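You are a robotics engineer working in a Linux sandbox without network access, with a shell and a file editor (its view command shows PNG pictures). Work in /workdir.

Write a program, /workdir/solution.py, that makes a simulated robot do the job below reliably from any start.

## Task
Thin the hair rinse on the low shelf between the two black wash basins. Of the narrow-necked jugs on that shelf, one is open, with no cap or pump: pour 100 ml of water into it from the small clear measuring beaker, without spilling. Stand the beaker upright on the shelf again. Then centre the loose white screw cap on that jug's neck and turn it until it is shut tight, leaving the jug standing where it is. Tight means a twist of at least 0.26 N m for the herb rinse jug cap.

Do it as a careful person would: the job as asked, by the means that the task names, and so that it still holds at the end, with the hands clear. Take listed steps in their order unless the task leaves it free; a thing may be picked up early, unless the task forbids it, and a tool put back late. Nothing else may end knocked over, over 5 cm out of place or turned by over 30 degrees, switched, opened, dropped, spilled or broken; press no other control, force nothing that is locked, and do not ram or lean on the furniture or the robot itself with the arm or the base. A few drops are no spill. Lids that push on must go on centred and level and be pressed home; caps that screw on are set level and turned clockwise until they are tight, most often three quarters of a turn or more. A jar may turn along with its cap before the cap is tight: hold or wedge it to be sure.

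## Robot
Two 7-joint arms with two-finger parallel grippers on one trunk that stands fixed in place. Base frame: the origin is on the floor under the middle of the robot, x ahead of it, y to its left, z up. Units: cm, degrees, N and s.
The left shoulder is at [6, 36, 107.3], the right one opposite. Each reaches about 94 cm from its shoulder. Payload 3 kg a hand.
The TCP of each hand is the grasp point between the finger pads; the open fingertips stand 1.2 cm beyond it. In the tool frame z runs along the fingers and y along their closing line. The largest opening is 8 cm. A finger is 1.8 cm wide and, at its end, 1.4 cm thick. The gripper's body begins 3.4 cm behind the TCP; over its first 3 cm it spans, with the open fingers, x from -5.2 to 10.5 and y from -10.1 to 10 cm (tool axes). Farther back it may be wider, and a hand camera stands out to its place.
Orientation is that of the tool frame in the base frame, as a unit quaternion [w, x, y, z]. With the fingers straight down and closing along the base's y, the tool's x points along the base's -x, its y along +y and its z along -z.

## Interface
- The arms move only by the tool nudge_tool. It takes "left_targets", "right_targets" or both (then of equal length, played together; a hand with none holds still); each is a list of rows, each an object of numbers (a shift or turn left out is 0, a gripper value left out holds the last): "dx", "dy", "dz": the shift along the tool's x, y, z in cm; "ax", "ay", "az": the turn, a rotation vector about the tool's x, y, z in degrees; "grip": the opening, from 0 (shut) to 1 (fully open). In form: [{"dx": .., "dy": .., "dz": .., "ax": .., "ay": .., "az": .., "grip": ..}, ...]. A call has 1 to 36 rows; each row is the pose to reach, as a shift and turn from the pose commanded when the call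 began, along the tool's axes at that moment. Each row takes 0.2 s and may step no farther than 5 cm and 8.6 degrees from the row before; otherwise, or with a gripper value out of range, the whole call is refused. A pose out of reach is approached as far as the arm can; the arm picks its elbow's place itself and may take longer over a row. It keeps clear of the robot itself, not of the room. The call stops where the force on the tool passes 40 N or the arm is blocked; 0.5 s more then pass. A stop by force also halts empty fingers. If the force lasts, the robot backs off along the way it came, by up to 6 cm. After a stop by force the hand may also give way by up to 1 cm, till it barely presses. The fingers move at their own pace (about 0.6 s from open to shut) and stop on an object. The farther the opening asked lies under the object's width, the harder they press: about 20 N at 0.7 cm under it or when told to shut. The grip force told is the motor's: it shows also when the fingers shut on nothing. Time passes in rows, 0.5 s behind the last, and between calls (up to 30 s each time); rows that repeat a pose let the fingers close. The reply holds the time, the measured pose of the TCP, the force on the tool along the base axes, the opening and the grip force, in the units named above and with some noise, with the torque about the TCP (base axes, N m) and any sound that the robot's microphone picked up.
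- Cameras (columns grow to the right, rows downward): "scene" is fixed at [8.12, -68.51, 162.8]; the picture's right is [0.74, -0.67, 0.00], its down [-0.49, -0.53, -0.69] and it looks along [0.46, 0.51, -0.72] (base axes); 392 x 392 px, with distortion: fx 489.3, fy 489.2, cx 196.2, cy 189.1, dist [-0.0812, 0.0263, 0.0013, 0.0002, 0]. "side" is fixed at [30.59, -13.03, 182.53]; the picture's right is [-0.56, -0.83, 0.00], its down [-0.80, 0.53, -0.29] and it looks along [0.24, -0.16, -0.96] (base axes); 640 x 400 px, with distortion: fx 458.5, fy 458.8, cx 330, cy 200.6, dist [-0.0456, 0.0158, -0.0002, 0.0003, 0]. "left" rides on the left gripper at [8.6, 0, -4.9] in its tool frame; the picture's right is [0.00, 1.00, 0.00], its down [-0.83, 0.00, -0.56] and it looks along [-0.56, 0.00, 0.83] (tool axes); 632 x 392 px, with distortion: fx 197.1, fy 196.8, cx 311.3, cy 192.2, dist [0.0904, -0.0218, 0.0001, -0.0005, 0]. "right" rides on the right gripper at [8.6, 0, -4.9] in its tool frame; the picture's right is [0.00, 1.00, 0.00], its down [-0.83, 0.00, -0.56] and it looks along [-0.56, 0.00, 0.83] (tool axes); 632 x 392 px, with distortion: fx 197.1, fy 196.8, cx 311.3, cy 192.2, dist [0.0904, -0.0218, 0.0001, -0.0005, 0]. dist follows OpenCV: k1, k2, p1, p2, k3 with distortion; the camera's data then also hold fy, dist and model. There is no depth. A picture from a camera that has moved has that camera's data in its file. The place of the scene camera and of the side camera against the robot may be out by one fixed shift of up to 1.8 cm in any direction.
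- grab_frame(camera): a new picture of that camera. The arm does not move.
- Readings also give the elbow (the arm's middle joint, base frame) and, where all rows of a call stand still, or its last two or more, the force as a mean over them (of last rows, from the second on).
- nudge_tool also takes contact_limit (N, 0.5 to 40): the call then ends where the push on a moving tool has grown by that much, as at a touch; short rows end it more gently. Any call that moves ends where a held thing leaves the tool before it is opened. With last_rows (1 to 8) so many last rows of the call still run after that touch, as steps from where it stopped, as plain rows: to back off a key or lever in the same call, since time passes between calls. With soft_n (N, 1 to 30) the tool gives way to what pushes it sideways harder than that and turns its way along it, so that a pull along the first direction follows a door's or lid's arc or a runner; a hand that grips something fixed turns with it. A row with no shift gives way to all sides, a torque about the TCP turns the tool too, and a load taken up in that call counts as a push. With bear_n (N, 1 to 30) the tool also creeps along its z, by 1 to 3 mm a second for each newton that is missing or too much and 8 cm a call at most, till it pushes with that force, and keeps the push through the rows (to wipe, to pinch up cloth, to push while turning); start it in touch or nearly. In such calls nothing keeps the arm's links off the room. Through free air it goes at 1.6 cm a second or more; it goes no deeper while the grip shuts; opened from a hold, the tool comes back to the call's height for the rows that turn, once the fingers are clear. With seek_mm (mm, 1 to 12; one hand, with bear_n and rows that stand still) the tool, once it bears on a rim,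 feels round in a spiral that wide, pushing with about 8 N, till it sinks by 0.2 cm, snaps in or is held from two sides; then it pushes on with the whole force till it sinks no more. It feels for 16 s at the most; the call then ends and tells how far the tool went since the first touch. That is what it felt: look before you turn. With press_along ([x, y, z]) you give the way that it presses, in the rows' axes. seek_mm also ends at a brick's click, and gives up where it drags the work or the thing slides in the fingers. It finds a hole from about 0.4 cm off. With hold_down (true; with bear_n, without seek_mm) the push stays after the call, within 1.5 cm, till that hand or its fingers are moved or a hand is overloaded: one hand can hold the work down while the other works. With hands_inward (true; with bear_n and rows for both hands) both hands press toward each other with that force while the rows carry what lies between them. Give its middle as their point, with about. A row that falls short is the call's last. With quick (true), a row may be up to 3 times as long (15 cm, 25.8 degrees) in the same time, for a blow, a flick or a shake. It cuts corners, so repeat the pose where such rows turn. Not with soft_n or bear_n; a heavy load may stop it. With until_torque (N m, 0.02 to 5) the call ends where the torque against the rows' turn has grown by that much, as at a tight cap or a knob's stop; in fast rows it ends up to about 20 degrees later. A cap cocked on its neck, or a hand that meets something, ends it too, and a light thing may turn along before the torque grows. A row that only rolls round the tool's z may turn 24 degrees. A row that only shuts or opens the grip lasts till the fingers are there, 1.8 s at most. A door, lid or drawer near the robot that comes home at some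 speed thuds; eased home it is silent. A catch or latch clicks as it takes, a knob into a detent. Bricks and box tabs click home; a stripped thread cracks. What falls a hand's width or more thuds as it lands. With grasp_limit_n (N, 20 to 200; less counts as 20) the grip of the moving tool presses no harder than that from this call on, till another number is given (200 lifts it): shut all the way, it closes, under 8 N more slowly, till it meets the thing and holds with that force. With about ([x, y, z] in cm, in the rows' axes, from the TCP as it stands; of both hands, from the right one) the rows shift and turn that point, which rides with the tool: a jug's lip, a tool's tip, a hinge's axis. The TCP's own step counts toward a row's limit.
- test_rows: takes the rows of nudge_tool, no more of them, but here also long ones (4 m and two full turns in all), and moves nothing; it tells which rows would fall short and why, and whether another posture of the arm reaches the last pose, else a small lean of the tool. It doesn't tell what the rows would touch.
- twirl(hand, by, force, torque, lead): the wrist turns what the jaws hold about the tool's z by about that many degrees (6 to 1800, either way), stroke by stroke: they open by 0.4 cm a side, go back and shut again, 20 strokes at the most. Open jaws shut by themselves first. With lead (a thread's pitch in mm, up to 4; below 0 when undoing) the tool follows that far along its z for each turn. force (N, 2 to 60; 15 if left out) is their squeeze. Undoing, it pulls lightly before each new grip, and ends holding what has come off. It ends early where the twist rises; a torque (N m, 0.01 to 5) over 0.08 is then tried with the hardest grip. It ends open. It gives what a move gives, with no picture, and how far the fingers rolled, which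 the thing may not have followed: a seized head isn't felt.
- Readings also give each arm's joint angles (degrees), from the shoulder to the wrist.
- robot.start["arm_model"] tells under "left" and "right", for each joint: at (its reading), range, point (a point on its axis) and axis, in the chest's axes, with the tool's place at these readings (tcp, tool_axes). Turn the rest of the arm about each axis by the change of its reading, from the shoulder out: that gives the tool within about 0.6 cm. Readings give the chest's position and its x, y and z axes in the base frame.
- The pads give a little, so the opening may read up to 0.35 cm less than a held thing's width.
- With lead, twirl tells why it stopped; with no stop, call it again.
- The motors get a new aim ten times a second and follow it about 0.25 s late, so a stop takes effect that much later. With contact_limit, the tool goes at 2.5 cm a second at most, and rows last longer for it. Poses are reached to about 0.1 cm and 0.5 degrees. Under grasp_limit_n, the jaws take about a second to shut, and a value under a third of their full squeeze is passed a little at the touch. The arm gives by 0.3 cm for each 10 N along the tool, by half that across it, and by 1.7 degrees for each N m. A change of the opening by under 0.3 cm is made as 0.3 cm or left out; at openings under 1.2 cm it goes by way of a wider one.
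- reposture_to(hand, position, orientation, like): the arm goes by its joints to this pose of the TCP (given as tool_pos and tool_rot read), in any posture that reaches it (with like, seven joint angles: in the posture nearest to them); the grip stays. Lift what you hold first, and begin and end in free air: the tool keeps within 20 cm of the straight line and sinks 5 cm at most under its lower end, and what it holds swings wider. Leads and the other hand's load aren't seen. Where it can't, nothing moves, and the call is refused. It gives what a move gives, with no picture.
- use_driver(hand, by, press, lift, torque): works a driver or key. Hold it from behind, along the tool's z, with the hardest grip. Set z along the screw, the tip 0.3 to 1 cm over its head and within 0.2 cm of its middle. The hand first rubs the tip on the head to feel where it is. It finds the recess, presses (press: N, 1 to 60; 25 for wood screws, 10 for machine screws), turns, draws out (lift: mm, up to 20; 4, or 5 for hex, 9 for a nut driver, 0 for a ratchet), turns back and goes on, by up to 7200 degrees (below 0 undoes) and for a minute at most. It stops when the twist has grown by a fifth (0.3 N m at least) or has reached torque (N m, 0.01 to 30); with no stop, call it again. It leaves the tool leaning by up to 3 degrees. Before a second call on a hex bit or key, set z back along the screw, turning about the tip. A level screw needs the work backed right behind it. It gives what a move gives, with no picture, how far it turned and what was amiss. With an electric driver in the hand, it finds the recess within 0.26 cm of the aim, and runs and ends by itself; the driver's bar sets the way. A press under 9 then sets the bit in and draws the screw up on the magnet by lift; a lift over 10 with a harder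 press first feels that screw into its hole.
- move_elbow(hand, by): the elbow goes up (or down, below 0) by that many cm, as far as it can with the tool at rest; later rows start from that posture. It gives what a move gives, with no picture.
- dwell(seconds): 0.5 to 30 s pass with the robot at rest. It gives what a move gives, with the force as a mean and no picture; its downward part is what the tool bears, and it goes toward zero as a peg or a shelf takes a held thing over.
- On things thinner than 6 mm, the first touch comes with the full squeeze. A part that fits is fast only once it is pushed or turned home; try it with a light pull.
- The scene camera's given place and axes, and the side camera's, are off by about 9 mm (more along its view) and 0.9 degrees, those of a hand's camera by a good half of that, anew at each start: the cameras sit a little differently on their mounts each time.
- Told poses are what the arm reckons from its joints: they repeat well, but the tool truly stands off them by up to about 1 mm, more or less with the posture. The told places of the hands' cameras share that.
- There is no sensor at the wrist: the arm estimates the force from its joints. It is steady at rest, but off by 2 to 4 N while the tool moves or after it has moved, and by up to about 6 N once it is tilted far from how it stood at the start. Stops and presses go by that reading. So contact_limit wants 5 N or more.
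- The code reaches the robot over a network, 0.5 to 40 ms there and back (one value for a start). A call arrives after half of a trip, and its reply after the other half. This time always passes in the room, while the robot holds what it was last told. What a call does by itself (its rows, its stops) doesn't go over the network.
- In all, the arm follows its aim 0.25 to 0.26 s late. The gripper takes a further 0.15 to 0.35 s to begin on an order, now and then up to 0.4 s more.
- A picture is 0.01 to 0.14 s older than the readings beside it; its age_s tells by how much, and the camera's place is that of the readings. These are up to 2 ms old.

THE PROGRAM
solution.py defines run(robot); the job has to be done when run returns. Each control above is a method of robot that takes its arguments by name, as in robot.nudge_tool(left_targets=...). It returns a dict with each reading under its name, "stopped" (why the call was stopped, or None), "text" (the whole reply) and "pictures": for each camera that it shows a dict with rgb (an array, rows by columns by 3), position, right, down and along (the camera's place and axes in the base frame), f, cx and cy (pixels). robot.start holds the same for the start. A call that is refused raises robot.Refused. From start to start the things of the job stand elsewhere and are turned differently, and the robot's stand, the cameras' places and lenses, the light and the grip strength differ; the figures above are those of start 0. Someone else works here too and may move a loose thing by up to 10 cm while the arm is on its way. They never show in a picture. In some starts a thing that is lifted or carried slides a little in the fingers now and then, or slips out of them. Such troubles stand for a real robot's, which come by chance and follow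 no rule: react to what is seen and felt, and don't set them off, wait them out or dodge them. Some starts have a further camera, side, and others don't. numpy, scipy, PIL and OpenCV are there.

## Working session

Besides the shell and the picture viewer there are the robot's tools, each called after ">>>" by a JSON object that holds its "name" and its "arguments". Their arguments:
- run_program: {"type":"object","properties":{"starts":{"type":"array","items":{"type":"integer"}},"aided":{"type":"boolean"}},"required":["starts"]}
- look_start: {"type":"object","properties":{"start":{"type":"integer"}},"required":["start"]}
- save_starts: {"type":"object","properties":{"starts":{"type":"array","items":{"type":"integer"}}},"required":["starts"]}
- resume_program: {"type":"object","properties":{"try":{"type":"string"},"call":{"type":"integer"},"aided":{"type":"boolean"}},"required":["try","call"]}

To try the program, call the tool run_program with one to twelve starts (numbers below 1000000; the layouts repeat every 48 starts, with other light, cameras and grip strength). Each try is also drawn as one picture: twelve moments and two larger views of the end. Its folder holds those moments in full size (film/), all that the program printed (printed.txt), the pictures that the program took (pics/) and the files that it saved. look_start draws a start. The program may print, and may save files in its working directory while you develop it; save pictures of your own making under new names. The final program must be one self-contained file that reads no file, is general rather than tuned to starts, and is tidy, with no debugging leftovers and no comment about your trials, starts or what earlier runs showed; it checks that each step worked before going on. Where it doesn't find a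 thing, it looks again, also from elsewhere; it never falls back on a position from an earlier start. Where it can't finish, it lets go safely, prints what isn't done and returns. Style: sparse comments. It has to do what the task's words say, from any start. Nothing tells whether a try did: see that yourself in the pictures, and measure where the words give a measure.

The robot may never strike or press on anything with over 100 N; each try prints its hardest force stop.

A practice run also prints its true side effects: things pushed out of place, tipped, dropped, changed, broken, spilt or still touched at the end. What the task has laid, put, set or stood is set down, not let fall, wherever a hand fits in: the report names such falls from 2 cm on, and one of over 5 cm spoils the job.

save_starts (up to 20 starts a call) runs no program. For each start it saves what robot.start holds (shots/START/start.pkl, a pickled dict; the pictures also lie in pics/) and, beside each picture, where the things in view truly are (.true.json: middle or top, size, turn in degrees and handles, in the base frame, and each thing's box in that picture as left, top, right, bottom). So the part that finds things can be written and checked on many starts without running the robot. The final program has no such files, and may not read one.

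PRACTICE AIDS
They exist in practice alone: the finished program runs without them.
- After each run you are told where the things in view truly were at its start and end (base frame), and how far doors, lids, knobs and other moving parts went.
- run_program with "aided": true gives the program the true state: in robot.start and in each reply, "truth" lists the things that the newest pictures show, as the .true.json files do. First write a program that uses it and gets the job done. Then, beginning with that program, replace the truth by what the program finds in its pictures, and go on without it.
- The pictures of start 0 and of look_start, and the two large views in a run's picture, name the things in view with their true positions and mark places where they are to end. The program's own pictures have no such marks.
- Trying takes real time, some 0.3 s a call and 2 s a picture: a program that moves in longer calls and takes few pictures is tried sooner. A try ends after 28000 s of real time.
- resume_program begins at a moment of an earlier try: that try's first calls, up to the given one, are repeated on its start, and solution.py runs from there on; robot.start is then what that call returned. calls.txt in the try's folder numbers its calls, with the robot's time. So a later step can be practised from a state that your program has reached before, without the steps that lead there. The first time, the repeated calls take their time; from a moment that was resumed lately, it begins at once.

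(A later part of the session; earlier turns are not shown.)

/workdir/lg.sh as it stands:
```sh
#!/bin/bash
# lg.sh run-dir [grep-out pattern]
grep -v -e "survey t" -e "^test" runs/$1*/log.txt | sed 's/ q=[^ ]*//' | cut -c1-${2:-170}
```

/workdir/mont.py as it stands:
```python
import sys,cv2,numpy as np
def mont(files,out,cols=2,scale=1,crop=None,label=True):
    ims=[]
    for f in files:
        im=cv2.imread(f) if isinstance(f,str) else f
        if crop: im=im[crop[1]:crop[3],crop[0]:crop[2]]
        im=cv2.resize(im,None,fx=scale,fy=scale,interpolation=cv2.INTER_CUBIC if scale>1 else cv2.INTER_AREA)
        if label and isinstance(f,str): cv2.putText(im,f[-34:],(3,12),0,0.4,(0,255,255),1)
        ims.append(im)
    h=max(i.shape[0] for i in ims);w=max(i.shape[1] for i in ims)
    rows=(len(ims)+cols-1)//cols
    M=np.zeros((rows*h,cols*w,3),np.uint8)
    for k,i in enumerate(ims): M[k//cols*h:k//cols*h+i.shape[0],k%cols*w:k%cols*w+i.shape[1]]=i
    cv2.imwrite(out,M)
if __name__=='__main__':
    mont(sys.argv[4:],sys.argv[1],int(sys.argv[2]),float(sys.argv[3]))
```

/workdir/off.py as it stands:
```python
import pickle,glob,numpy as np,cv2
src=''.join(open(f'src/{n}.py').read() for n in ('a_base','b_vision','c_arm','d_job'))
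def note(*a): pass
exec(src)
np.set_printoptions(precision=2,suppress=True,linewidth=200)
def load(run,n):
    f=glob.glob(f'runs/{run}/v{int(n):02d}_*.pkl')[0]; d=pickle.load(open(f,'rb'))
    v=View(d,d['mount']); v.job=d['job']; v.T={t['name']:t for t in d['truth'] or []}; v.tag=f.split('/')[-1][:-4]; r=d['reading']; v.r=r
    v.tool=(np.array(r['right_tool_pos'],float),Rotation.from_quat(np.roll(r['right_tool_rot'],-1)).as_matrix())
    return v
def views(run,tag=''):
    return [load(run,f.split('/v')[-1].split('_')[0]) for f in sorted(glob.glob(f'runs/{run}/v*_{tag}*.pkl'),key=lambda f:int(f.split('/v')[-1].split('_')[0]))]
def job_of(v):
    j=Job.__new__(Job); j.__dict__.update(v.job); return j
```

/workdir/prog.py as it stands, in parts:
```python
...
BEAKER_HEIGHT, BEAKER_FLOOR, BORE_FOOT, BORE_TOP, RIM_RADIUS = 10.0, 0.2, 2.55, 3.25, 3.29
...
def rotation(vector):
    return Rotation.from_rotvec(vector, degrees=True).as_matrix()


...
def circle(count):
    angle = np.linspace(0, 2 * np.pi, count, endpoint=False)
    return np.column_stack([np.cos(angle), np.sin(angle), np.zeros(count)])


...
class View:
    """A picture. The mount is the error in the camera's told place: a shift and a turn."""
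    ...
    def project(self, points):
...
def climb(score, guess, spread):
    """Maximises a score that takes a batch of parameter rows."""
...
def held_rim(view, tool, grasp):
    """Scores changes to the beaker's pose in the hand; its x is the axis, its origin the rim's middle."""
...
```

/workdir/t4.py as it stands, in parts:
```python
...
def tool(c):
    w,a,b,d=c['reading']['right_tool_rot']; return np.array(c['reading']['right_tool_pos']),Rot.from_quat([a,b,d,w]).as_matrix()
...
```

>>> {"name": "run_program", "arguments": {"starts": [0,2,3,5,7,8,9,11,12,13], "aided": true}}

```text
start 0: the program ran to its end; ended at 253 s after 179 calls; force stops 0; side effects: none; picture: runs/020_start0/film.png
truly, at the start (base frame, cm): measuring beaker middle [51.5, -20.0, 70.5], turned -178.0 degrees; herb rinse jug middle [66.6, -30.8, 78.9], turned -94.0 degrees; shampoo shelf top [63.0, -27.0, 65.5], turned -90.0 degrees; shampoo pump middle [69.4, -6.2, 100.0], slid to -0.0 (shut 0.0, open 1.8); yellow scrub sponge middle [75.5, -27.8, 124.8]; blue shampoo jug cap middle [66.7, -42.4, 91.7], turned -94.0 degrees; left bowl tap knob middle [67.5, 12.2, 93.0], turned to 0.0 degrees (shut 0.0, open 90.0); detangler jug cap middle [66.7, -18.8, 91.7], turned -98.0 degrees
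truly, at the end (base frame, cm): measuring beaker middle [51.7, -12.6, 70.5], turned -162.0 degrees; herb rinse jug middle [66.4, -30.8, 78.9], turned -106.0 degrees; shampoo shelf top [63.0, -27.0, 65.5], turned -90.0 degrees; herb rinse jug cap middle [66.5, -30.7, 91.7], turned 55.0 degrees; detangler jug cap middle [66.7, -18.8, 91.7], turned -98.0 degrees; blue shampoo jug cap middle [66.7, -42.4, 91.7], turned -94.0 degrees; shampoo pump middle [69.4, -6.2, 100.0], slid to -0.0 (shut 0.0, open 1.8); yellow scrub sponge middle [75.5, -27.8, 124.8]; detangler jug middle [66.6, -18.9, 78.9], turned -98.0 degrees; blue shampoo jug middle [66.6, -42.5, 78.9], turned -94.0 degrees; frosted mixing jar middle [53.0, -46.5, 76.5], turned -90.0 degrees; shampoo pump jug middle [71.0, -5.0, 81.1], turned -52.0 degrees; left bowl tap knob middle [67.5, 12.2, 93.0], turned to 0.0 degrees (shut 0.0, open 90.0)
truly, parts that move: shampoo pump slides from 0 (shut) to 18 (open) mm: -0 at the start, -0 to -0 on the way, -0 at the end; left bowl tap knob turns from 0 (shut) to 90 (open) degrees: 0 at the start, 0 to 0 on the way, 0 at the end
Poured 96 ml.
The cap is tight.

start 2: the program ran to its end; ended at 217 s after 146 calls; force stops 0; side effects: none; picture: runs/020_start2/film.png
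truly, at the start (base frame, cm): measuring beaker middle [56.5, -26.9, 70.5], turned -5.0 degrees; herb rinse jug middle [70.9, -35.8, 78.9], turned -94.0 degrees; shampoo shelf top [68.0, -32.0, 65.5], turned -90.0 degrees; shampoo pump middle [73.7, -11.2, 100.0], slid to -0.0 (shut 0.0, open 1.8); detangler jug cap middle [71.0, -23.8, 91.7], turned -98.0 degrees; left bowl tap knob middle [72.5, 7.2, 93.0], turned to 0.0 degrees (shut 0.0, open 90.0); yellow scrub sponge middle [80.5, -32.8, 124.8]; blue shampoo jug cap middle [71.0, -47.4, 91.7], turned -94.0 degrees
truly, at the end (base frame, cm): measuring beaker middle [55.8, -17.7, 70.5], turned 15.0 degrees; herb rinse jug middle [71.1, -35.6, 78.9], turned -98.0 degrees; shampoo shelf top [68.0, -32.0, 65.5], turned -90.0 degrees; herb rinse jug cap middle [71.2, -35.5, 91.7], turned 63.0 degrees; blue shampoo jug cap middle [71.0, -47.4, 91.7], turned -94.0 degrees; detangler jug cap middle [71.0, -23.8, 91.7], turned -98.0 degrees; shampoo pump middle [73.7, -11.2, 100.0], slid to -0.0 (shut 0.0, open 1.8); yellow scrub sponge middle [80.5, -32.8, 124.8]; detangler jug middle [70.9, -23.9, 78.9], turned -98.0 degrees; blue shampoo jug middle [70.9, -47.5, 78.9], turned -94.0 degrees; frosted mixing jar middle [57.3, -51.5, 76.5], turned -90.0 degrees; shampoo pump jug middle [75.3, -10.0, 81.1], turned -52.0 degrees
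truly, parts that move: shampoo pump slides from 0 (shut) to 18 (open) mm: -0 at the start, -0 to -0 on the way, -0 at the end; left bowl tap knob turns from 0 (shut) to 90 (open) degrees: 0 at the start, 0 to 0 on the way, 0 at the end
Poured 99 ml.
The cap is tight.

start 3: the program ran to its end; ended at 211 s after 143 calls; force stops 0; side effects: none; picture: runs/020_start3/film.png
truly, at the start (base frame, cm): measuring beaker middle [53.9, -19.0, 70.5], turned -81.0 degrees; herb rinse jug middle [66.1, -30.8, 78.9], turned -94.0 degrees; shampoo shelf top [63.0, -27.0, 65.5], turned -90.0 degrees; shampoo pump middle [68.9, -6.2, 100.0], slid to -0.0 (shut 0.0, open 1.8); left bowl tap knob middle [67.5, 12.2, 93.0], turned to 0.0 degrees (shut 0.0, open 90.0); detangler jug cap middle [66.2, -18.8, 91.7], turned -98.0 degrees; yellow scrub sponge middle [75.5, -27.8, 124.8]; blue shampoo jug cap middle [66.2, -42.4, 91.7], turned -94.0 degrees
truly, at the end (base frame, cm): measuring beaker middle [51.2, -12.7, 70.5], turned -81.0 degrees; herb rinse jug middle [66.1, -30.7, 78.9], turned -98.0 degrees; shampoo shelf top [63.0, -27.0, 65.5], turned -90.0 degrees; herb rinse jug cap middle [66.2, -30.7, 91.7], turned 51.0 degrees; blue shampoo jug cap middle [66.2, -42.4, 91.7], turned -94.0 degrees; detangler jug cap middle [66.2, -18.8, 91.7], turned -98.0 degrees; shampoo pump middle [68.9, -6.2, 100.0], slid to -0.0 (shut 0.0, open 1.8); yellow scrub sponge middle [75.5, -27.8, 124.8]; detangler jug middle [66.1, -18.9, 78.9], turned -98.0 degrees; blue shampoo jug middle [66.1, -42.5, 78.9], turned -94.0 degrees; frosted mixing jar middle [52.5, -46.5, 76.5], turned -90.0 degrees; shampoo pump jug middle [70.5, -5.0, 81.1], turned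 -52.0 degrees; left bowl tap knob middle [67.5, 12.2, 93.0], turned to 0.0 degrees (shut 0.0, open 90.0)
truly, parts that move: shampoo pump slides from 0 (shut) to 18 (open) mm: -0 at the start, -0 to -0 on the way, -0 at the end; left bowl tap knob turns from 0 (shut) to 90 (open) degrees: 0 at the start, 0 to 0 on the way, 0 at the end
Poured 104 ml.
The cap is tight.

start 5: the program ran to its end; ended at 217 s after 143 calls; force stops 0; side effects: none; picture: runs/020_start5/film.png
truly, at the start (base frame, cm): measuring beaker middle [56.8, -24.5, 70.5], turned 126.0 degrees; herb rinse jug middle [71.2, -35.8, 78.9], turned -94.0 degrees; shampoo shelf top [68.0, -32.0, 65.5], turned -90.0 degrees; shampoo pump middle [74.0, -11.2, 100.0], slid to -0.0 (shut 0.0, open 1.8); left bowl tap knob middle [72.5, 7.2, 93.0], turned to 0.0 degrees (shut 0.0, open 90.0); blue shampoo jug cap middle [71.3, -47.4, 91.7], turned -94.0 degrees; detangler jug cap middle [71.3, -23.8, 91.7], turned -98.0 degrees
truly, at the end (base frame, cm): measuring beaker middle [56.3, -17.6, 70.5], turned 136.0 degrees; herb rinse jug middle [71.6, -35.5, 78.9], turned -101.0 degrees; shampoo shelf top [68.0, -32.0, 65.5], turned -90.0 degrees; herb rinse jug cap middle [71.7, -35.5, 91.7], turned 48.0 degrees; blue shampoo jug cap middle [71.3, -47.4, 91.7], turned -94.0 degrees; detangler jug cap middle [71.3, -23.8, 91.7], turned -98.0 degrees; shampoo pump middle [74.0, -11.2, 100.0], slid to -0.0 (shut 0.0, open 1.8); yellow scrub sponge middle [80.5, -32.8, 124.8]; detangler jug middle [71.2, -23.9, 78.9], turned -98.0 degrees; blue shampoo jug middle [71.2, -47.5, 78.9], turned -94.0 degrees; frosted mixing jar middle [57.6, -51.5, 76.5], turned -90.0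 degrees; shampoo pump jug middle [75.6, -9.9, 81.1], turned -52.0 degrees
truly, parts that move: shampoo pump slides from 0 (shut) to 18 (open) mm: -0 at the start, -0 to -0 on the way, -0 at the end; left bowl tap knob turns from 0 (shut) to 90 (open) degrees: 0 at the start, 0 to 0 on the way, 0 at the end
Poured 103 ml.
The cap is tight.

start 7: the program ran to its end; ended at 214 s after 143 calls; force stops 0; side effects: none; picture: runs/020_start7/film.png
truly, at the start (base frame, cm): measuring beaker middle [52.8, -18.6, 70.5], turned -164.0 degrees; herb rinse jug middle [66.3, -30.8, 78.9], turned -94.0 degrees; shampoo shelf top [63.0, -27.0, 65.5], turned -90.0 degrees; shampoo pump middle [69.1, -6.2, 100.0], slid to -0.0 (shut 0.0, open 1.8); left bowl tap knob middle [67.5, 12.2, 93.0], turned to 0.0 degrees (shut 0.0, open 90.0); blue shampoo jug cap middle [66.4, -42.4, 91.7], turned -94.0 degrees; yellow scrub sponge middle [75.5, -27.8, 124.8]; detangler jug cap middle [66.4, -18.8, 91.7], turned -98.0 degrees; frosted mixing jar middle [52.7, -46.5, 76.5], turned -90.0 degrees; blue shampoo jug middle [66.3, -42.5, 78.9], turned -94.0 degrees
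truly, at the end (base frame, cm): measuring beaker middle [50.0, -11.8, 70.5], turned -141.0 degrees; herb rinse jug middle [66.8, -30.9, 78.9], turned -106.0 degrees; shampoo shelf top [63.0, -27.0, 65.5], turned -90.0 degrees; herb rinse jug cap middle [66.9, -30.8, 91.7], turned 31.0 degrees; detangler jug cap middle [66.4, -18.8, 91.7], turned -98.0 degrees; blue shampoo jug cap middle [66.4, -42.4, 91.7], turned -94.0 degrees; shampoo pump middle [69.1, -6.2, 100.0], slid to -0.0 (shut 0.0, open 1.8); yellow scrub sponge middle [75.5, -27.8, 124.8]; detangler jug middle [66.3, -18.9, 78.9], turned -98.0 degrees; blue shampoo jug middle [66.3, -42.5, 78.9], turned -94.0 degrees; frosted mixing jar middle [52.7, -46.5, 76.5], turned -90.0 degrees; shampoo pump jug middle [70.7, -4.9, 81.1], turned -52.0 degrees; left bowl tap knob middle [67.5, 12.2, 93.0], turned to 0.0 degrees (shut 0.0, open 90.0)
truly, parts that move: shampoo pump slides from 0 (shut) to 18 (open) mm: -0 at the start, -0 to -0 on the way, -0 at the end; left bowl tap knob turns from 0 (shut) to 90 (open) degrees: 0 at the start, 0 to 0 on the way, 0 at the end
Poured 100 ml.
The cap is tight.

start 8: the program ran to its end; ended at 363 s after 263 calls; force stops 0; side effects: none; picture: runs/020_start8/film.png
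truly, at the start (base frame, cm): measuring beaker middle [47.7, -19.2, 70.5], turned -67.0 degrees; herb rinse jug middle [62.4, -30.8, 78.9], turned -94.0 degrees; shampoo shelf top [58.0, -27.0, 65.5], turned -90.0 degrees; shampoo pump middle [65.2, -6.2, 100.0], slid to -0.0 (shut 0.0, open 1.8); yellow scrub sponge middle [70.5, -27.8, 124.8]; blue shampoo jug cap middle [62.5, -42.4, 91.7], turned -94.0 degrees; left bowl tap knob middle [62.5, 12.2, 93.0], turned to 0.0 degrees (shut 0.0, open 90.0); detangler jug cap middle [62.5, -18.8, 91.7], turned -98.0 degrees
truly, at the end (base frame, cm): measuring beaker middle [47.3, -12.7, 70.5], turned -47.0 degrees; herb rinse jug middle [62.5, -30.6, 78.9], turned -97.0 degrees; shampoo shelf top [58.0, -27.0, 65.5], turned -90.0 degrees; herb rinse jug cap middle [62.6, -30.5, 91.7], turned 64.0 degrees; blue shampoo jug cap middle [62.5, -42.4, 91.7], turned -94.0 degrees; detangler jug cap middle [62.5, -18.8, 91.7], turned -98.0 degrees; shampoo pump middle [65.2, -6.2, 100.0], slid to -0.0 (shut 0.0, open 1.8); yellow scrub sponge middle [70.5, -27.8, 124.8]; detangler jug middle [62.4, -18.9, 78.9], turned -98.0 degrees; blue shampoo jug middle [62.4, -42.5, 78.9], turned -94.0 degrees; frosted mixing jar middle [48.8, -46.5, 76.5], turned -90.0 degrees; shampoo pump jug middle [66.8, -5.0, 81.1], turned -52.0 degrees; left bowl tap knob middle [62.5, 12.2, 93.0], turned to 0.0 degrees (shut 0.0, open 90.0); left spray hose middle [53.1, 37.0, 80.7]
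truly, parts that move: shampoo pump slides from 0 (shut) to 18 (open) mm: -0 at the start, -0 to -0 on the way, -0 at the end; left bowl tap knob turns from 0 (shut) to 90 (open) degrees: 0 at the start, 0 to 0 on the way, 0 at the end
Poured 102 ml.
The cap is tight.

start 9: the program ran to its end; ended at 219 s after 145 calls; force stops 0; side effects: none; picture: runs/020_start9/film.png
truly, at the start (base frame, cm): measuring beaker middle [53.2, -15.2, 70.5], turned -154.0 degrees; herb rinse jug middle [66.1, -30.8, 78.9], turned -94.0 degrees; shampoo shelf top [63.0, -27.0, 65.5], turned -90.0 degrees; shampoo pump middle [68.9, -6.2, 100.0], slid to -0.0 (shut 0.0, open 1.8); yellow scrub sponge middle [75.5, -27.8, 124.8]; detangler jug cap middle [66.2, -18.8, 91.7], turned -98.0 degrees; left bowl tap knob middle [67.5, 12.2, 93.0], turned to 0.0 degrees (shut 0.0, open 90.0); blue shampoo jug cap middle [66.2, -42.4, 91.7], turned -94.0 degrees; frosted mixing jar middle [52.5, -46.5, 76.5], turned -90.0 degrees; shampoo pump jug middle [70.5, -5.0, 81.1], turned -52.0 degrees
truly, at the end (base frame, cm): measuring beaker middle [51.2, -12.6, 70.5], turned -154.0 degrees; herb rinse jug middle [66.5, -31.0, 78.9], turned -107.0 degrees; shampoo shelf top [63.0, -27.0, 65.5], turned -90.0 degrees; herb rinse jug cap middle [66.6, -30.9, 91.7], turned 43.0 degrees; blue shampoo jug cap middle [66.2, -42.4, 91.7], turned -94.0 degrees; detangler jug cap middle [66.2, -18.8, 91.7], turned -98.0 degrees; shampoo pump middle [68.9, -6.2, 100.0], slid to -0.0 (shut 0.0, open 1.8); yellow scrub sponge middle [75.5, -27.8, 124.8]; detangler jug middle [66.1, -18.9, 78.9], turned -98.0 degrees; blue shampoo jug middle [66.1, -42.5, 78.9],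 turned -94.0 degrees; frosted mixing jar middle [52.5, -46.5, 76.5], turned -90.0 degrees; shampoo pump jug middle [70.5, -5.0, 81.1], turned -52.0 degrees; left bowl tap knob middle [67.5, 12.2, 93.0], turned to 0.0 degrees (shut 0.0, open 90.0)
truly, parts that move: shampoo pump slides from 0 (shut) to 18 (open) mm: -0 at the start, -0 to -0 on the way, -0 at the end; left bowl tap knob turns from 0 (shut) to 90 (open) degrees: 0 at the start, 0 to 0 on the way, 0 at the end
Poured 99 ml.
Not done: the arm did not get through (out of reach)

start 11: the program ran to its end; ended at 215 s after 143 calls; force stops 0; side effects: none; picture: runs/020_start11/film.png
truly, at the start (base frame, cm): measuring beaker middle [56.6, -21.5, 70.5], turned -6.0 degrees; herb rinse jug middle [72.4, -30.8, 78.9], turned -94.0 degrees; shampoo shelf top [68.0, -27.0, 65.5], turned -90.0 degrees; shampoo pump middle [75.2, -6.2, 100.0], slid to -0.0 (shut 0.0, open 1.8); left bowl tap knob middle [72.5, 12.2, 93.0], turned to 0.0 degrees (shut 0.0, open 90.0); blue shampoo jug cap middle [72.5, -42.4, 91.7], turned -94.0 degrees; yellow scrub sponge middle [80.5, -27.8, 124.8]; detangler jug cap middle [72.5, -18.8, 91.7], turned -98.0 degrees; frosted mixing jar middle [58.8, -46.5, 76.5], turned -90.0 degrees
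truly, at the end (base frame, cm): measuring beaker middle [56.4, -11.7, 70.5], turned 39.0 degrees; herb rinse jug middle [72.5, -30.6, 78.9], turned -96.0 degrees; shampoo shelf top [68.0, -27.0, 65.5], turned -90.0 degrees; herb rinse jug cap middle [72.6, -30.5, 91.7], turned 53.0 degrees; blue shampoo jug cap middle [72.5, -42.4, 91.7], turned -94.0 degrees; detangler jug cap middle [72.5, -18.8, 91.7], turned -98.0 degrees; shampoo pump middle [75.2, -6.2, 100.0], slid to -0.0 (shut 0.0, open 1.8); yellow scrub sponge middle [80.5, -27.8, 124.8]; detangler jug middle [72.4, -18.9, 78.9], turned -98.0 degrees; blue shampoo jug middle [72.4, -42.5, 78.9], turned -94.0 degrees; frosted mixing jar middle [58.8, -46.5, 76.5], turned -90.0 degrees; shampoo pump jug middle [76.8, -4.9, 81.1], turned -52.0 degrees
truly, parts that move: shampoo pump slides from 0 (shut) to 18 (open) mm: -0 at the start, -0 to -0 on the way, -0 at the end; left bowl tap knob turns from 0 (shut) to 90 (open) degrees: 0 at the start, 0 to 0 on the way, 0 at the end
Poured 97 ml.
The cap is tight.

start 12: the program ran to its end; ended at 378 s after 261 calls; force stops 0; side effects: none; picture: runs/020_start12/film.png
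truly, at the start (base frame, cm): measuring beaker middle [57.7, -18.5, 70.5], turned 169.0 degrees; herb rinse jug middle [72.4, -30.8, 78.9], turned -94.0 degrees; shampoo shelf top [68.0, -27.0, 65.5], turned -90.0 degrees; shampoo pump middle [75.2, -6.2, 100.0], slid to -0.0 (shut 0.0, open 1.8); left bowl tap knob middle [72.5, 12.2, 93.0], turned to 0.0 degrees (shut 0.0, open 90.0); yellow scrub sponge middle [80.5, -27.8, 124.8]; detangler jug cap middle [72.5, -18.8, 91.7], turned -98.0 degrees
truly, at the end (base frame, cm): measuring beaker middle [57.6, -12.5, 70.5], turned -180.0 degrees; herb rinse jug middle [72.6, -30.9, 78.9], turned -106.0 degrees; shampoo shelf top [68.0, -27.0, 65.5], turned -90.0 degrees; herb rinse jug cap middle [72.7, -30.8, 91.7], turned 31.0 degrees; blue shampoo jug cap middle [72.5, -42.4, 91.7], turned -94.0 degrees; detangler jug cap middle [72.5, -18.8, 91.7], turned -98.0 degrees; shampoo pump middle [75.2, -6.2, 100.0], slid to -0.0 (shut 0.0, open 1.8); yellow scrub sponge middle [80.5, -27.8, 124.8]; detangler jug middle [72.4, -18.9, 78.9], turned -98.0 degrees; blue shampoo jug middle [72.4, -42.5, 78.9], turned -94.0 degrees; frosted mixing jar middle [58.8, -46.5, 76.5], turned -90.0 degrees; shampoo pump jug middle [76.8, -5.0, 81.1], turned -52.0 degrees
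truly, parts that move: shampoo pump slides from 0 (shut) to 18 (open) mm: -0 at the start, -0 to -0 on the way, -0 at the end; left bowl tap knob turns from 0 (shut) to 90 (open) degrees: 0 at the start, 0 to 0 on the way, 0 at the end
Poured 106 ml.
The cap is tight.

start 13: the program ran to its end; ended at 212 s after 144 calls; force stops 0; side effects: none; picture: runs/020_start13/film.png
truly, at the start (base frame, cm): measuring beaker middle [57.3, -12.4, 70.5], turned 92.0 degrees; herb rinse jug middle [72.4, -30.8, 78.9], turned -94.0 degrees; shampoo shelf top [68.0, -27.0, 65.5], turned -90.0 degrees; shampoo pump middle [75.2, -6.2, 100.0], slid to -0.0 (shut 0.0, open 1.8); left bowl tap knob middle [72.5, 12.2, 93.0], turned to 0.0 degrees (shut 0.0, open 90.0); detangler jug cap middle [72.5, -18.8, 91.7], turned -98.0 degrees; yellow scrub sponge middle [80.5, -27.8, 124.8]; shampoo pump jug middle [76.8, -4.9, 81.1], turned -52.0 degrees; blue shampoo jug cap middle [72.5, -42.4, 91.7], turned -94.0 degrees
truly, at the end (base frame, cm): measuring beaker middle [56.4, -13.9, 70.5], turned 92.0 degrees; herb rinse jug middle [72.7, -30.5, 78.9], turned -101.0 degrees; shampoo shelf top [68.0, -27.0, 65.5], turned -90.0 degrees; herb rinse jug cap middle [72.8, -30.5, 91.7], turned 79.0 degrees; blue shampoo jug cap middle [72.5, -42.4, 91.7], turned -94.0 degrees; detangler jug cap middle [72.5, -18.8, 91.7], turned -98.0 degrees; shampoo pump middle [75.2, -6.2, 100.0], slid to -0.0 (shut 0.0, open 1.8); yellow scrub sponge middle [80.5, -27.8, 124.8]; detangler jug middle [72.4, -18.9, 78.9], turned -98.0 degrees; blue shampoo jug middle [72.4, -42.5, 78.9], turned -94.0 degrees; frosted mixing jar middle [58.8, -46.5, 76.5], turned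 -90.0 degrees; shampoo pump jug middle [76.8, -4.9, 81.1], turned -52.0 degrees
truly, parts that move: shampoo pump slides from 0 (shut) to 18 (open) mm: -0 at the start, -0 to -0 on the way, -0 at the end; left bowl tap knob turns from 0 (shut) to 90 (open) degrees: 0 at the start, 0 to 0 on the way, 0 at the end
Poured 98 ml.
The cap is tight.
```

```bash
cd /workdir; python summ.py 020; ./lg.sh 020_start9 220 | tail -5
```

```text
020_start0 g20 P91.61/131.78 lag 4.97 F | P96.14/131.78 lag None F | hc[-0.07,-0.04,-0.02,-0.37] 0.47 | seat [0.04,-0.04,0.47] | st63 62.41 M0.65 N | rel 270
020_start2 g33 P98.72/136.17 lag 3.30 F | hc[0.05,0.02,-0.27,-0.16] 0.51 | seat [0.04,-0.00,0.44] | st63 44.82 M-0.05 s | rel 270
020_start3 g21 P103.66/143.37 lag 2.18 F | hc[-0.18,-0.14,-0.59,-2.94] 0.46 | seat [0.05,0.07,0.04] | st63 58.13 M0.11 s | rel 270
020_start5 g37 P102.69/140.59 lag 2.38 F | hc[-0.36,-0.19,-0.06,-5.60] 0.34 | seat [0.04,0.00,0.36] | st63 54.48 M-0.03 s | rel 270
020_start7 g31 P100.42/148.41 lag 2.91 F | hc[0.10,-0.01,-0.40,0.65] 0.36 | seat [0.02,-0.04,0.40] | st63 61.68 M1.00 N | rel 270
020_start8 g39 P82.05/145.61 lag 4.21 T | P91.08/145.61 lag 2.36 T | P102.23/145.61 lag 2.51 F | hc[-0.06,0.06,-0.41,-0.64] 0.59 | seat [0.08,0.04,0.49] | st63 43.89 M0.21 s | rel 270
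020_start9 g32 P99.08/135.62 lag 3.22 F | hc[0.13,0.07,-0.57,-1.02] 0.46 | seat [0.00,0.04,0.23] | st63 62.16 M0.60 N | MOVE move close_jug [0.67,0.47] [] | rel 269
020_start11 g28 MOVED B@23stand_beaker (57.6, -11.9, 70.5)->(56.6, -11.8, 70.6)/1 | P96.95/141.70 lag 3.68 F | hc[-0.32,-0.09,-0.20,-3.31] 0.43 | seat [0.04,-0.01,0.18] | st63 50.87 M0.09 s | rel 270
020_start12 g44 P56.56/131.78 lag 9.43 T | P92.97/131.78 lag 4.66 F | P106.39/131.78 lag 3.05 F | hc[-0.09,0.03,-0.17,-0.98] 0.44 | seat [0.02,-0.00,0.41] | st63 51.09 M-0.05 s | rel 270
020_start13 g34 P97.89/144.49 lag 3.46 T | hc[-0.07,0.04,-0.36,0.82] 0.57 | seat [0.02,0.03,0.30] | st63 53.43 M-0.06 s | rel 270
stroke 115 5 [0.03,-0.07,-0.08] [0.31,-0.30,115.57] 0.05 0.07 [-1.40,2.50,3.20] None
  [33 turn_cap t=198.6 w=4.1 g=31.9 B[51.2,-12.6,70.5]/-154/0 J[66.1,-30.8,78.9]/-96/0 C[66.2,-30.7,91.8]/94/0
stroke 63 22 [0.32,-0.07,-0.09] [0.07,-0.73,62.16] -0.02 0.60 [2.40,1.30,19.40] None
  [34 turn_cap t=213.5 w=4.07 g=31.7 B[51.2,-12.6,70.5]/-154/0 J[66.5,-31.0,78.9]/-107/0 C[66.5,-30.9,91.7]/43/0
  MOVE move close_jug [0.67,0.47] []
```

```bash
cd /workdir; for s in 12 8; do echo == $s; ./lg.sh 020_start$s 140 | grep -A1 -e " pour " -e add_water -e grip_b -e "stand_beaker t" -e level | grep -v -e "^--" -e "^neck" -e place -e MOVE | sed 's/ J\[.*//' | awk '/^  \[/{if(p)print p; p=$0; next}{p=p" "$0}END{print p}' | cut -c1-190 | head -34; done;  ./lg.sh 020_start0 | grep level
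```

```text
== 12
 level [57.71,-18.55,75.27] [57.70,-18.57,75.35] [0.91,0.90] 5.71 0.57 131.78 131.23 132.32
  [12 grip_beaker t=60.6 w=6.17 g=44.0 B[57.7,-18.5,70.5]/169/0
  [13 add_water t=63.3 w=6.29 g=44.1 B[57.6,-18.5,71.4]/170/0 track [-1.03,0.13,-0.09,6.41,6.75] 0.41 -0.11
  [14 pour t=69.8 w=6.29 g=44.4 B[61.8,-26.7,93.6]/140/28 track [-1.11,0.04,0.03,0.21,0.92] 0.63 -0.05
  [15 pour t=73.5 w=6.29 g=44.3 B[67.8,-26.9,93.9]/140/41 track [0.16,-0.03,-0.19,1.39,-1.67] 0.47 0.07
  [16 pour t=79.8 w=6.29 g=44.2 B[67.7,-26.8,93.4]/140/49 track [0.03,0.05,-0.09,0.85,2.09] 0.33 0.15
  [17 pour t=85.1 w=6.27 g=43.8 B[67.8,-26.8,93.8]/141/53 track [0.11,-0.00,-0.16,3.85,-2.69] 0.29 0.06
  [18 pour t=90.4 w=6.27 g=44.1 B[67.8,-26.9,94.4]/141/62 track [-0.23,0.01,0.25,5.86,1.44] 0.31 0.01
  [19 pour t=95.3 w=6.25 g=43.8 B[68.0,-27.1,94.7]/141/68 track [0.16,0.08,0.23,-1.68,-2.69] 0.35 0.03
  [20 stand_beaker t=105.3 w=6.25 g=43.6 B[57.9,-23.4,90.6]/151/5 track [0.15,-0.03,-0.27,7.57,-0.41] 0.68 -0.20
  [21 stand_beaker t=111.8 w=6.25 g=44.0 B[57.3,-12.8,73.0]/-180/2 track [-0.03,-0.02,-0.03,0.14,-0.63] 0.75 0.69 down by [0.01,-0.01,-0.00]
  [22 stand_beaker t=118.2 w=7.96 g=0.1 B[57.3,-12.7,70.5]/-179/0
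  [23 stand_beaker t=120.4 w=7.96 g=0.0 B[57.3,-12.7,70.5]/-179/0
  [24 stand_beaker t=124.0 w=7.96 g=0.0 B[57.3,-12.7,70.5]/-179/0 beaker [57.21,-12.77,75.38] 0.86 0.91 level [57.29,-12.76,75.35] [57.26,-12.77,75.26] [0.92,0.93] 3.53 0.59 75.22 73.25 77.6
  [28 grip_beaker t=138.0 w=6.14 g=43.8 B[57.3,-12.8,70.5]/-180/0
  [29 add_water t=140.7 w=6.14 g=44.1 B[57.3,-12.9,72.6]/-180/0 track [-0.01,0.01,0.03,-0.20,0.55] 0.81 0.80
  [30 pour t=148.1 w=6.14 g=43.9 B[62.1,-27.1,94.5]/140/28 track [0.04,0.05,-0.01,0.05,0.56] 0.59 0.51
  [31 pour t=151.4 w=6.14 g=44.1 B[67.7,-26.7,94.0]/140/44 track [0.03,0.06,-0.03,-1.21,-0.31] 0.44 0.33
  [32 pour t=157.7 w=6.14 g=44.0 B[67.6,-26.6,93.5]/140/52 track [-0.04,0.03,0.03,-1.52,0.49] 0.43 0.31
  [33 pour t=163.0 w=6.14 g=44.2 B[67.5,-26.6,94.0]/141/60 track [-0.24,0.19,0.13,2.18,3.40] 0.31 0.12
  [34 pour t=168.3 w=6.14 g=43.6 B[67.8,-26.7,94.5]/140/66 track [0.01,0.03,-0.01,-0.52,0.71] 0.27 0.24
  [35 pour t=173.6 w=6.12 g=42.9 B[67.9,-26.8,95.1]/140/75 track [-0.12,0.27,0.12,-0.35,5.06] 0.34 0.13
  [36 pour t=176.0 w=6.12 g=43.1 B[67.9,-26.9,95.3]/140/77 track [0.03,0.22,0.17,-2.03,1.97] 0.33 0.11
  [37 stand_beaker t=186.4 w=6.12 g=43.7 B[57.6,-23.2,90.5]/150/11 track [0.09,0.06,-0.04,0.87,1.07] 0.61 0.37
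  [38 stand_beaker t=193.3 w=6.12 g=43.3 B[57.4,-12.7,72.9]/-180/1 track [-0.02,-0.07,-0.04,-0.46,-0.98] 0.81 0.55 down by [0.04,0.00,0.05]
  [39 stand_beaker t=199.8 w=8.0 g=0.1 B[57.6,-12.7,70.5]/-180/0
  [40 stand_beaker t=202.0 w=8.0 g=0.0 B[57.6,-12.7,70.5]/-180/0
  [41 stand_beaker t=205.6 w=8.0 g=0.1 B[57.6,-12.7,70.5]/-180/0 beaker [57.52,-12.73,75.38] 0.85 0.89 level [57.54,-12.70,75.39] [57.59,-12.73,75.27] [0.80,0.90] 1.99 0.47 38.80 38.35 40.17
  [45 grip_beaker t=219.4 w=6.14 g=44.2 B[57.6,-12.7,70.5]/-180/0
  [46 add_water t=222.1 w=6.14 g=44.2 B[57.6,-12.7,72.5]/-180/0 track [0.01,-0.02,-0.02,-0.86,0.49] 0.84 0.72
  [47 pour t=229.8 w=6.14 g=43.7 B[62.0,-27.0,94.4]/140/28 track [-0.00,0.03,-0.03,0.76,1.17] 0.61 0.57
  [48 pour t=233.3 w=6.14 g=43.7 B[67.7,-26.6,94.0]/140/44 track [-0.03,0.03,-0.04,-1.33,-0.83] 0.44 0.26
  [49 pour t=239.6 w=6.14 g=43.6 B[67.6,-26.6,93.5]/141/52 track [-0.03,0.01,-0.01,-1.47,-0.01] 0.43 0.36
  [50 pour t=244.9 w=6.14 g=43.9 B[67.5,-26.5,94.0]/140/60 track [-0.05,0.04,-0.02,-0.79,1.30] 0.28 0.19
== 8
 level [47.68,-19.25,75.36] [47.59,-19.26,75.49] [0.95,0.88] 6.21 0.47 145.61 145.61 145.05
  [12 grip_beaker t=59.5 w=6.41 g=38.5 B[47.7,-19.2,70.5]/-67/0
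  [13 add_water t=62.1 w=6.41 g=39.4 B[47.7,-19.2,72.5]/-67/1 track [0.16,-0.05,0.06,-0.38,-0.21] 0.86 0.21
  [14 pour t=68.6 w=6.36 g=37.1 B[52.5,-27.1,94.8]/-102/29 track [0.50,-0.01,0.10,-1.23,0.04] 0.65 0.04
  [15 pour t=71.9 w=6.36 g=37.0 B[57.7,-26.7,93.8]/-106/42 track [-0.02,0.01,-0.01,0.35,-0.01] 0.47 0.46
  [16 pour t=78.1 w=6.36 g=37.2 B[57.6,-26.6,93.3]/-109/51 track [0.08,0.01,-0.09,-1.97,0.75] 0.37 0.32
  [17 pour t=83.4 w=6.35 g=37.0 B[57.7,-26.5,93.8]/-113/58 track [0.15,0.03,-0.08,-2.74,-0.31] 0.34 0.25
  [18 pour t=88.6 w=6.3 g=34.5 B[58.1,-26.9,94.5]/-117/66 track [0.32,0.05,-0.01,3.43,0.36] 0.36 0.04
  [19 pour t=92.3 w=6.28 g=33.8 B[58.1,-27.0,94.9]/-120/70 track [0.37,0.19,-0.03,0.71,-3.85] 0.34 0.01
  [20 stand_beaker t=102.4 w=6.17 g=38.7 B[47.9,-23.3,91.4]/-90/11 track [-0.02,-0.02,0.33,-4.92,5.54] 0.22 0.00
  [21 stand_beaker t=109.2 w=6.17 g=38.6 B[48.7,-12.6,74.1]/-60/2 track [0.68,-0.09,0.24,4.64,6.75] 0.47 0.11
  [22 stand_beaker t=116.2 w=7.97 g=0.3 B[47.8,-13.9,70.6]/-56/2
  [23 stand_beaker t=118.4 w=7.97 g=0.4 B[46.9,-14.0,70.5]/-76/0
  [24 stand_beaker t=121.9 w=7.97 g=0.0 B[46.8,-14.1,70.5]/-78/0 beaker [46.82,-14.14,75.28] 0.82 0.95 level [46.87,-14.08,75.46] [46.75,-14.12,75.38] [0.86,0.96] 3.05 0.47 63.56 63.08 65.00
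  [28 grip_beaker t=136.1 w=6.37 g=38.5 B[46.7,-14.1,70.5]/-78/0
  [29 add_water t=138.7 w=6.37 g=38.9 B[46.7,-14.2,72.5]/-78/0 track [0.16,-0.04,0.05,1.24,0.52] 0.86 0.14
  [30 pour t=146.0 w=6.37 g=38.7 B[52.3,-27.2,94.4]/-101/28 track [0.18,0.06,0.05,0.43,0.95] 0.61 0.09
  [31 pour t=149.3 w=6.34 g=37.8 B[58.0,-26.9,94.2]/-106/44 track [0.44,0.03,0.10,-0.05,0.22] 0.49 -0.01
  [32 pour t=155.5 w=6.34 g=37.8 B[57.6,-26.6,93.3]/-109/52 track [-0.04,0.02,0.02,-0.66,-0.08] 0.38 0.34
  [33 pour t=160.7 w=6.34 g=37.2 B[57.6,-26.6,93.9]/-113/60 track [-0.23,-0.29,-0.39,7.53,-2.00] 0.29 0.19
  [34 pour t=165.9 w=6.34 g=37.4 B[57.6,-26.6,94.4]/-117/68 track [-0.10,0.12,0.09,-0.62,-3.96] 0.27 0.20
  [35 pour t=169.4 w=6.34 g=37.4 B[57.8,-26.7,94.8]/-119/72 track [0.17,0.20,-0.08,-3.11,1.70] 0.30 0.16
  [36 stand_beaker t=179.3 w=6.33 g=37.6 B[47.6,-23.1,90.3]/-89/12 track [0.03,0.10,-0.03,0.65,1.36] 0.70 0.60
  [37 stand_beaker t=185.5 w=6.33 g=38.3 B[48.4,-12.8,72.8]/-48/2 track [-0.04,-0.05,0.01,0.14,-0.65] 0.83 0.72 down by [0.02,-0.01,0.20]
  [38 stand_beaker t=191.7 w=8.0 g=0.1 B[48.4,-13.5,70.5]/-44/1
  [39 stand_beaker t=193.8 w=8.0 g=0.1 B[47.6,-13.7,70.5]/-61/1
  [40 stand_beaker t=197.4 w=8.0 g=0.0 B[47.5,-13.8,70.5]/-64/0 beaker [47.50,-13.80,75.28] 0.80 0.95 level [47.64,-13.70,75.46] [47.47,-13.80,75.33] [0.88,0.96] 2.67 0.47 54.53 52.65 56.89 
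  [44 grip_beaker t=211.7 w=6.39 g=38.8 B[47.5,-13.8,70.5]/-64/0
  [45 add_water t=214.3 w=6.39 g=38.8 B[47.5,-13.8,72.6]/-64/0 track [0.17,0.00,0.00,0.83,0.43] 0.86 0.23
  [46 pour t=221.7 w=6.4 g=39.1 B[52.2,-27.1,94.5]/-97/28 track [0.19,0.05,0.05,0.08,0.55] 0.61 0.15
  [47 pour t=224.9 w=6.4 g=39.2 B[57.8,-26.8,93.9]/-103/44 track [0.19,0.05,0.02,-2.14,1.07] 0.44 0.25
  [48 pour t=231.2 w=6.4 g=39.3 B[57.7,-26.6,93.4]/-106/52 track [0.08,0.02,0.03,-0.19,-0.24] 0.43 0.24
  [49 pour t=236.4 w=6.4 g=38.8 B[57.7,-26.6,93.9]/-110/60 track [-0.04,0.04,0.08,2.01,0.46] 0.32 0.12
  [50 pour t=241.7 w=6.4 g=38.9 B[57.7,-26.8,94.4]/-115/68 track [-0.00,0.07,0.11,1.07,-0.03] 0.31 0.09
level [51.54,-20.13,75.24] [51.66,-20.16,75.31] [0.96,0.86] 5.71 0.60 131.78 131.78 131.23
level [50.28,-11.95,75.47] [50.21,-11.48,75.22] [0.74,0.96] 2.05 0.34 40.17 244.65 36.09
level [50.24,-11.50,75.20] [50.33,-11.49,75.29] [0.95,0.89] 1.83 0.57 35.19 34.74 35.19
level [51.76,-12.70,75.35] [51.78,-12.67,75.22] [0.86,0.96] 1.85 0.48 35.64 35.19 36.09
```

```bash
cd /workdir; cat > t12.py <<'EOF'
from off import *
import sys
rows=[]
for d in sorted(glob.glob('runs/01[3679]*')+glob.glob('runs/020*')):
    run=d[5:]; V=views(run); cur=None
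    for i,v in enumerate(V):
        w=v.r['right_width']; B=v.T.get('measuring beaker')
        if B is None: continue
        if 5.8<w<7:
            loc=(np.array(B['centre'])-v.tool[0])@v.tool[1]
            hd=np.degrees(np.arctan2(v.tool[1][0,1],-v.tool[1][1,1]))
            if cur is None: cur=dict(run=run,rel=(B['yaw']-hd)%180,w=w,g=v.r['right_grasp_force'],loc=loc)
            cur.update(w2=w,loc2=loc,rel2=(B['yaw']-hd)%180,last=np.array(B['centre']),n=i)
        elif cur:
            cur['stick']=np.linalg.norm((np.array(B['centre'])-cur['last'])[:2]); rows.append(cur); cur=None
for r in sorted(rows,key=lambda r:r['rel']): print('%-12s rel %5.1f->%5.1f w %.2f->%.2f g %2.0f'%(r['run'],r['rel'],r['rel2'],r['w'],r['w2'],r['g']),'shift',r['loc2']-r['loc'],'stick %.1f'%r['stick'])
EOF
python t12.py
```

```text
020_start12  rel   0.1->180.0 w 6.14->6.12 g 44 shift [ 0.05 -0.04  0.05] stick 0.2
016_start1   rel   0.3->  0.2 w 6.35->6.33 g 18 shift [ 0.04  0.04 -0.02] stick 0.2
013_start4   rel   6.9->  2.2 w 6.28->6.12 g 32 shift [0.06 0.01 0.02] stick 1.0
013_start4   rel  12.1->  7.2 w 6.40->6.28 g 32 shift [ 0.01 -0.03 -0.26] stick 0.8
020_start11  rel  13.9-> 13.2 w 6.43->6.38 g 28 shift [0.02 0.06 0.08] stick 0.9
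020_start2   rel  15.0-> 15.0 w 6.43->6.37 g 33 shift [0.04 0.05 0.09] stick 0.2
020_start0   rel  17.8-> 17.8 w 6.41->6.41 g 20 shift [-0.02  0.04 -0.04] stick 0.1
017_start10  rel  19.1-> 19.8 w 6.46->6.40 g 20 shift [-0.01  0.01  0.05] stick 0.1
020_start0   rel  21.9-> 24.2 w 6.44->6.14 g 20 shift [ 2.13 -0.02  0.07] stick 0.9
016_start0   rel  22.0-> 28.1 w 6.44->6.32 g 20 shift [0.1  0.01 0.05] stick 0.8
020_start9   rel  26.0-> 25.9 w 6.35->6.31 g 32 shift [0.04 0.   0.06] stick 0.1
020_start7   rel  26.2-> 26.4 w 6.38->6.35 g 30 shift [-0.    0.03 -0.02] stick 0.9
019_start15  rel  46.8-> 38.6 w 6.39->6.14 g 38 shift [0.13 0.08 0.06] stick 0.9
020_start13  rel  92.3-> 94.4 w 6.44->6.31 g 33 shift [ 0.77  0.04 -0.03] stick 0.9
020_start3   rel  99.0-> 99.1 w 6.36->6.33 g 21 shift [ 0.03 -0.01  0.04] stick 0.1
020_start8   rel 122.0->121.8 w 6.37->6.33 g 38 shift [0.35 0.1  0.06] stick 0.7
016_start8   rel 123.1->121.1 w 6.45->6.36 g 19 shift [0.24 0.05 0.02] stick 0.4
020_start8   rel 123.2->120.2 w 6.41->6.17 g 38 shift [ 1.57 -0.1   0.17] stick 1.6
020_start8   rel 126.2->126.0 w 6.39->6.39 g 39 shift [-0.06 -0.02  0.01] stick 0.3
020_start5   rel 136.2->136.2 w 6.31->6.29 g 37 shift [-0.02  0.01  0.1 ] stick 0.1
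017_start6   rel 172.8->175.5 w 6.33->6.24 g 18 shift [0.06 0.06 0.05] stick 0.2
020_start12  rel 178.7->179.9 w 6.17->6.25 g 44 shift [-0.86  0.12  0.34] stick 0.1
017_start24  rel 179.0->  0.1 w 6.17->6.12 g 18 shift [0.25 0.04 0.07] stick 0.1
020_start12  rel 179.6->179.6 w 6.14->6.12 g 44 shift [0.05 0.05 0.07] stick 0.3
```

```bash
cd /workdir; cat > t13.py <<'EOF'
from off import *
import sys
for run in sys.argv[1:]:
    V=views(run); loc0=None; out=[]
    for v in V:
        w=v.r['right_width']; B=v.T.get('measuring beaker')
        if 5.8<w<7 and B:
            loc=(np.array(B['centre'])-v.tool[0])@v.tool[1]
            if loc0 is None: loc0=loc; p0=np.degrees(np.arcsin(-v.tool[1][2,2]))
            out.append('%s t%.0f w%.2f x%+.1f z%+.1f a%+.0f'%(v.tag[1:5],v.r['time_s'],w,(loc-loc0)[0],(loc-loc0)[2],B['tilt']-(np.degrees(np.arctan2(-v.tool[1][2,2],v.tool[1][2,0]))-p0)))
        elif loc0 is not None: break
    print(run,' | '.join(out))
EOF
python t13.py 020_start0 016_start0 020_start8 016_start8 020_start13 020_start12 020_start11
```

```text
020_start0 12_g t59 w6.44 x+0.0 z+0.0 a+0 | 13_a t62 w6.44 x+0.0 z-0.0 a+0 | 14_p t68 w6.31 x+1.0 z+0.1 a-1 | 15_p t72 w6.31 x+1.0 z+0.1 a-0 | 16_p t78 w6.31 x+1.0 z+0.1 a-1 | 17_p t83 w6.31 x+1.0 z+0.1 a-1 | 18_p t88 w6.31 x+1.0 z+0.1 a-0 | 19_p t94 w6.28 x+1.0 z+0.1 a-1 | 20_p t96 w6.27 x+1.0 z+0.1 a-1 | 21_s t106 w6.21 x+1.4 z+0.1 a-1 | 22_s t113 w6.14 x+2.1 z+0.1 a+0
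016_start0 12_l t57 w6.44 x+0.0 z+0.0 a+0 | 13_l t60 w6.44 x+0.1 z+0.0 a-0 | 14_p t66 w6.44 x+0.0 z-0.0 a+0 | 15_p t69 w6.42 x+0.0 z+0.2 a-2 | 16_p t76 w6.42 x-0.0 z+0.1 a-3 | 17_p t81 w6.42 x-0.0 z+0.2 a-3 | 18_p t86 w6.41 x-0.1 z+0.1 a-3 | 19_p t91 w6.40 x-0.1 z+0.2 a-3 | 20_p t94 w6.40 x-0.0 z+0.2 a-3 | 21_s t104 w6.33 x+0.1 z+0.1 a-4 | 22_s t111 w6.32 x+0.1 z+0.0 a-3
020_start8 12_g t60 w6.41 x+0.0 z+0.0 a+0 | 13_a t62 w6.41 x+0.1 z+0.1 a+1 | 14_p t69 w6.36 x+0.4 z+0.1 a+1 | 15_p t72 w6.36 x+0.4 z+0.1 a+0 | 16_p t78 w6.36 x+0.4 z-0.0 a+0 | 17_p t83 w6.35 x+0.4 z+0.1 a-0 | 18_p t89 w6.30 x+0.9 z+0.1 a-1 | 19_p t92 w6.28 x+0.9 z+0.0 a-1 | 20_s t102 w6.17 x+1.5 z+0.1 a+0 | 21_s t109 w6.17 x+1.6 z+0.2 a+4
016_start8 12_l t58 w6.45 x+0.0 z+0.0 a-0 | 13_l t61 w6.45 x+0.0 z+0.0 a-0 | 14_p t67 w6.45 x+0.1 z+0.0 a+0 | 15_p t70 w6.45 x+0.1 z-0.0 a-0 | 16_p t77 w6.45 x-0.0 z-0.1 a-1 | 17_p t82 w6.44 x-0.0 z-0.0 a-1 | 18_p t87 w6.43 x+0.0 z-0.1 a-1 | 19_p t92 w6.41 x+0.1 z-0.0 a-1 | 20_s t102 w6.36 x+0.3 z-0.0 a-1 | 21_s t109 w6.36 x+0.2 z+0.0 a+1
020_start13 12_g t59 w6.44 x+0.0 z+0.0 a-0 | 13_a t62 w6.44 x-0.0 z+0.0 a-0 | 14_p t70 w6.42 x+0.1 z-0.1 a-1 | 15_p t73 w6.42 x+0.0 z+0.0 a-1 | 16_p t79 w6.42 x+0.0 z+0.0 a-1 | 17_p t84 w6.42 x+0.0 z+0.0 a-1 | 18_p t90 w6.41 x+0.1 z+0.1 a-1 | 19_p t94 w6.40 x+0.1 z+0.1 a-1 | 20_s t105 w6.31 x+0.7 z-0.0 a-2 | 21_s t111 w6.31 x+0.8 z-0.0 a-1
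020_start12 12_g t61 w6.17 x+0.0 z+0.0 a+0 | 13_a t63 w6.29 x-1.1 z-0.0 a-0 | 14_p t70 w6.29 x-1.1 z-0.0 a+0 | 15_p t74 w6.29 x-0.9 z+0.2 a-3 | 16_p t80 w6.29 x-1.0 z+0.2 a-3 | 17_p t85 w6.27 x-0.9 z+0.3 a-7 | 18_p t90 w6.27 x-0.9 z+0.3 a-6 | 19_p t95 w6.25 x-0.9 z+0.4 a-7 | 20_s t105 w6.25 x-0.9 z+0.4 a-7 | 21_s t112 w6.25 x-0.9 z+0.3 a-6
020_start11 12_g t61 w6.43 x+0.0 z+0.0 a+0 | 13_a t64 w6.43 x+0.0 z+0.1 a+0 | 14_p t70 w6.43 x-0.0 z+0.1 a-0 | 15_p t74 w6.43 x-0.0 z+0.0 a+0 | 16_p t80 w6.43 x-0.0 z-0.0 a-1 | 17_p t85 w6.43 x+0.0 z-0.0 a-0 | 18_p t90 w6.41 x+0.0 z-0.0 a-1 | 19_p t95 w6.38 x+0.0 z+0.0 a-1 | 20_s t106 w6.38 x+0.0 z+0.1 a-0 | 21_s t113 w6.38 x+0.0 z+0.1 a-1
```

```bash
cd /workdir; cat > t14.py <<'EOF'
from off import *
data=[]
for d in sorted(glob.glob('runs/01[679]*')+glob.glob('runs/020*')):
    run=d[5:]; V=views(run); base=None
    for v in V:
        w=v.r['right_width']; B=v.T.get('measuring beaker')
        if not (5.8<w<7 and B): base=None; continue
        if v.job.get('grasp') is None or v.tag[4:]in('grip_beaker',): continue
        loc=(np.array(B['centre'])-v.tool[0])@v.tool[1]
        ang=B['tilt']-np.degrees(np.arctan2(-v.tool[1][2,2],v.tool[1][2,0]))
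        if base is None:
            g=v.job['grasp']; nom=g[0]-5*g[1][:,0]
            guess=np.r_[(loc-nom)*(1,0,1)*(abs(loc-nom)[0]>.4),0,0]
            c,s=climb(held_rim(v,v.tool,g),guess,(.3,.15,.3,3,2))
            g=(g[0]+c[:3],g[1]@rotation(np.r_[0,c[3:]])); base=(g,loc,ang); continue
        g,loc0,ang0=base; da=ang-ang0
        if B['tilt']<6: da=np.nan
        R=g[1]@rotation([0,-np.nan_to_num(da),0]); p=g[0]-5*g[1][:,0]+(loc-loc0)*(1,0,1)+5*R[:,0]
        if np.isfinite(da): data.append(dict(name=run+' '+v.tag,pic={k:v.picture[k] for k in v.picture if k not in('reading','truth','job')},tool=v.tool,true=(p,R),tilt=B['tilt'],w=w))
pickle.dump(data,open('held.pkl','wb')); print(len(data))
ims=[]
for d in data[3::23][:8]:
    v=View(d['pic'],d['pic']['mount']); p,R=d['true']
    P=d['tool'][0]+(p+RIM_RADIUS*np.roll(circle(40),1,axis=1)@R.T)@d['tool'][1].T
    u,w=v.project(P); im=cv2.resize(d['pic']['rgb'][...,::-1],None,fx=2,fy=2,interpolation=cv2.INTER_CUBIC)
    for a,b in zip(u,w): cv2.circle(im,(int(a*2+1),int(b*2+1)),1,(0,0,255),-1)
    im=im[330:720,380:880].copy(); cv2.putText(im,d['name']+' %d'%d['tilt'],(3,12),0,.45,(0,255,255),1); ims.append(im)
from mont import mont
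mont(ims,'v/a.png',4)
EOF
python t14.py
```

```text
155
```

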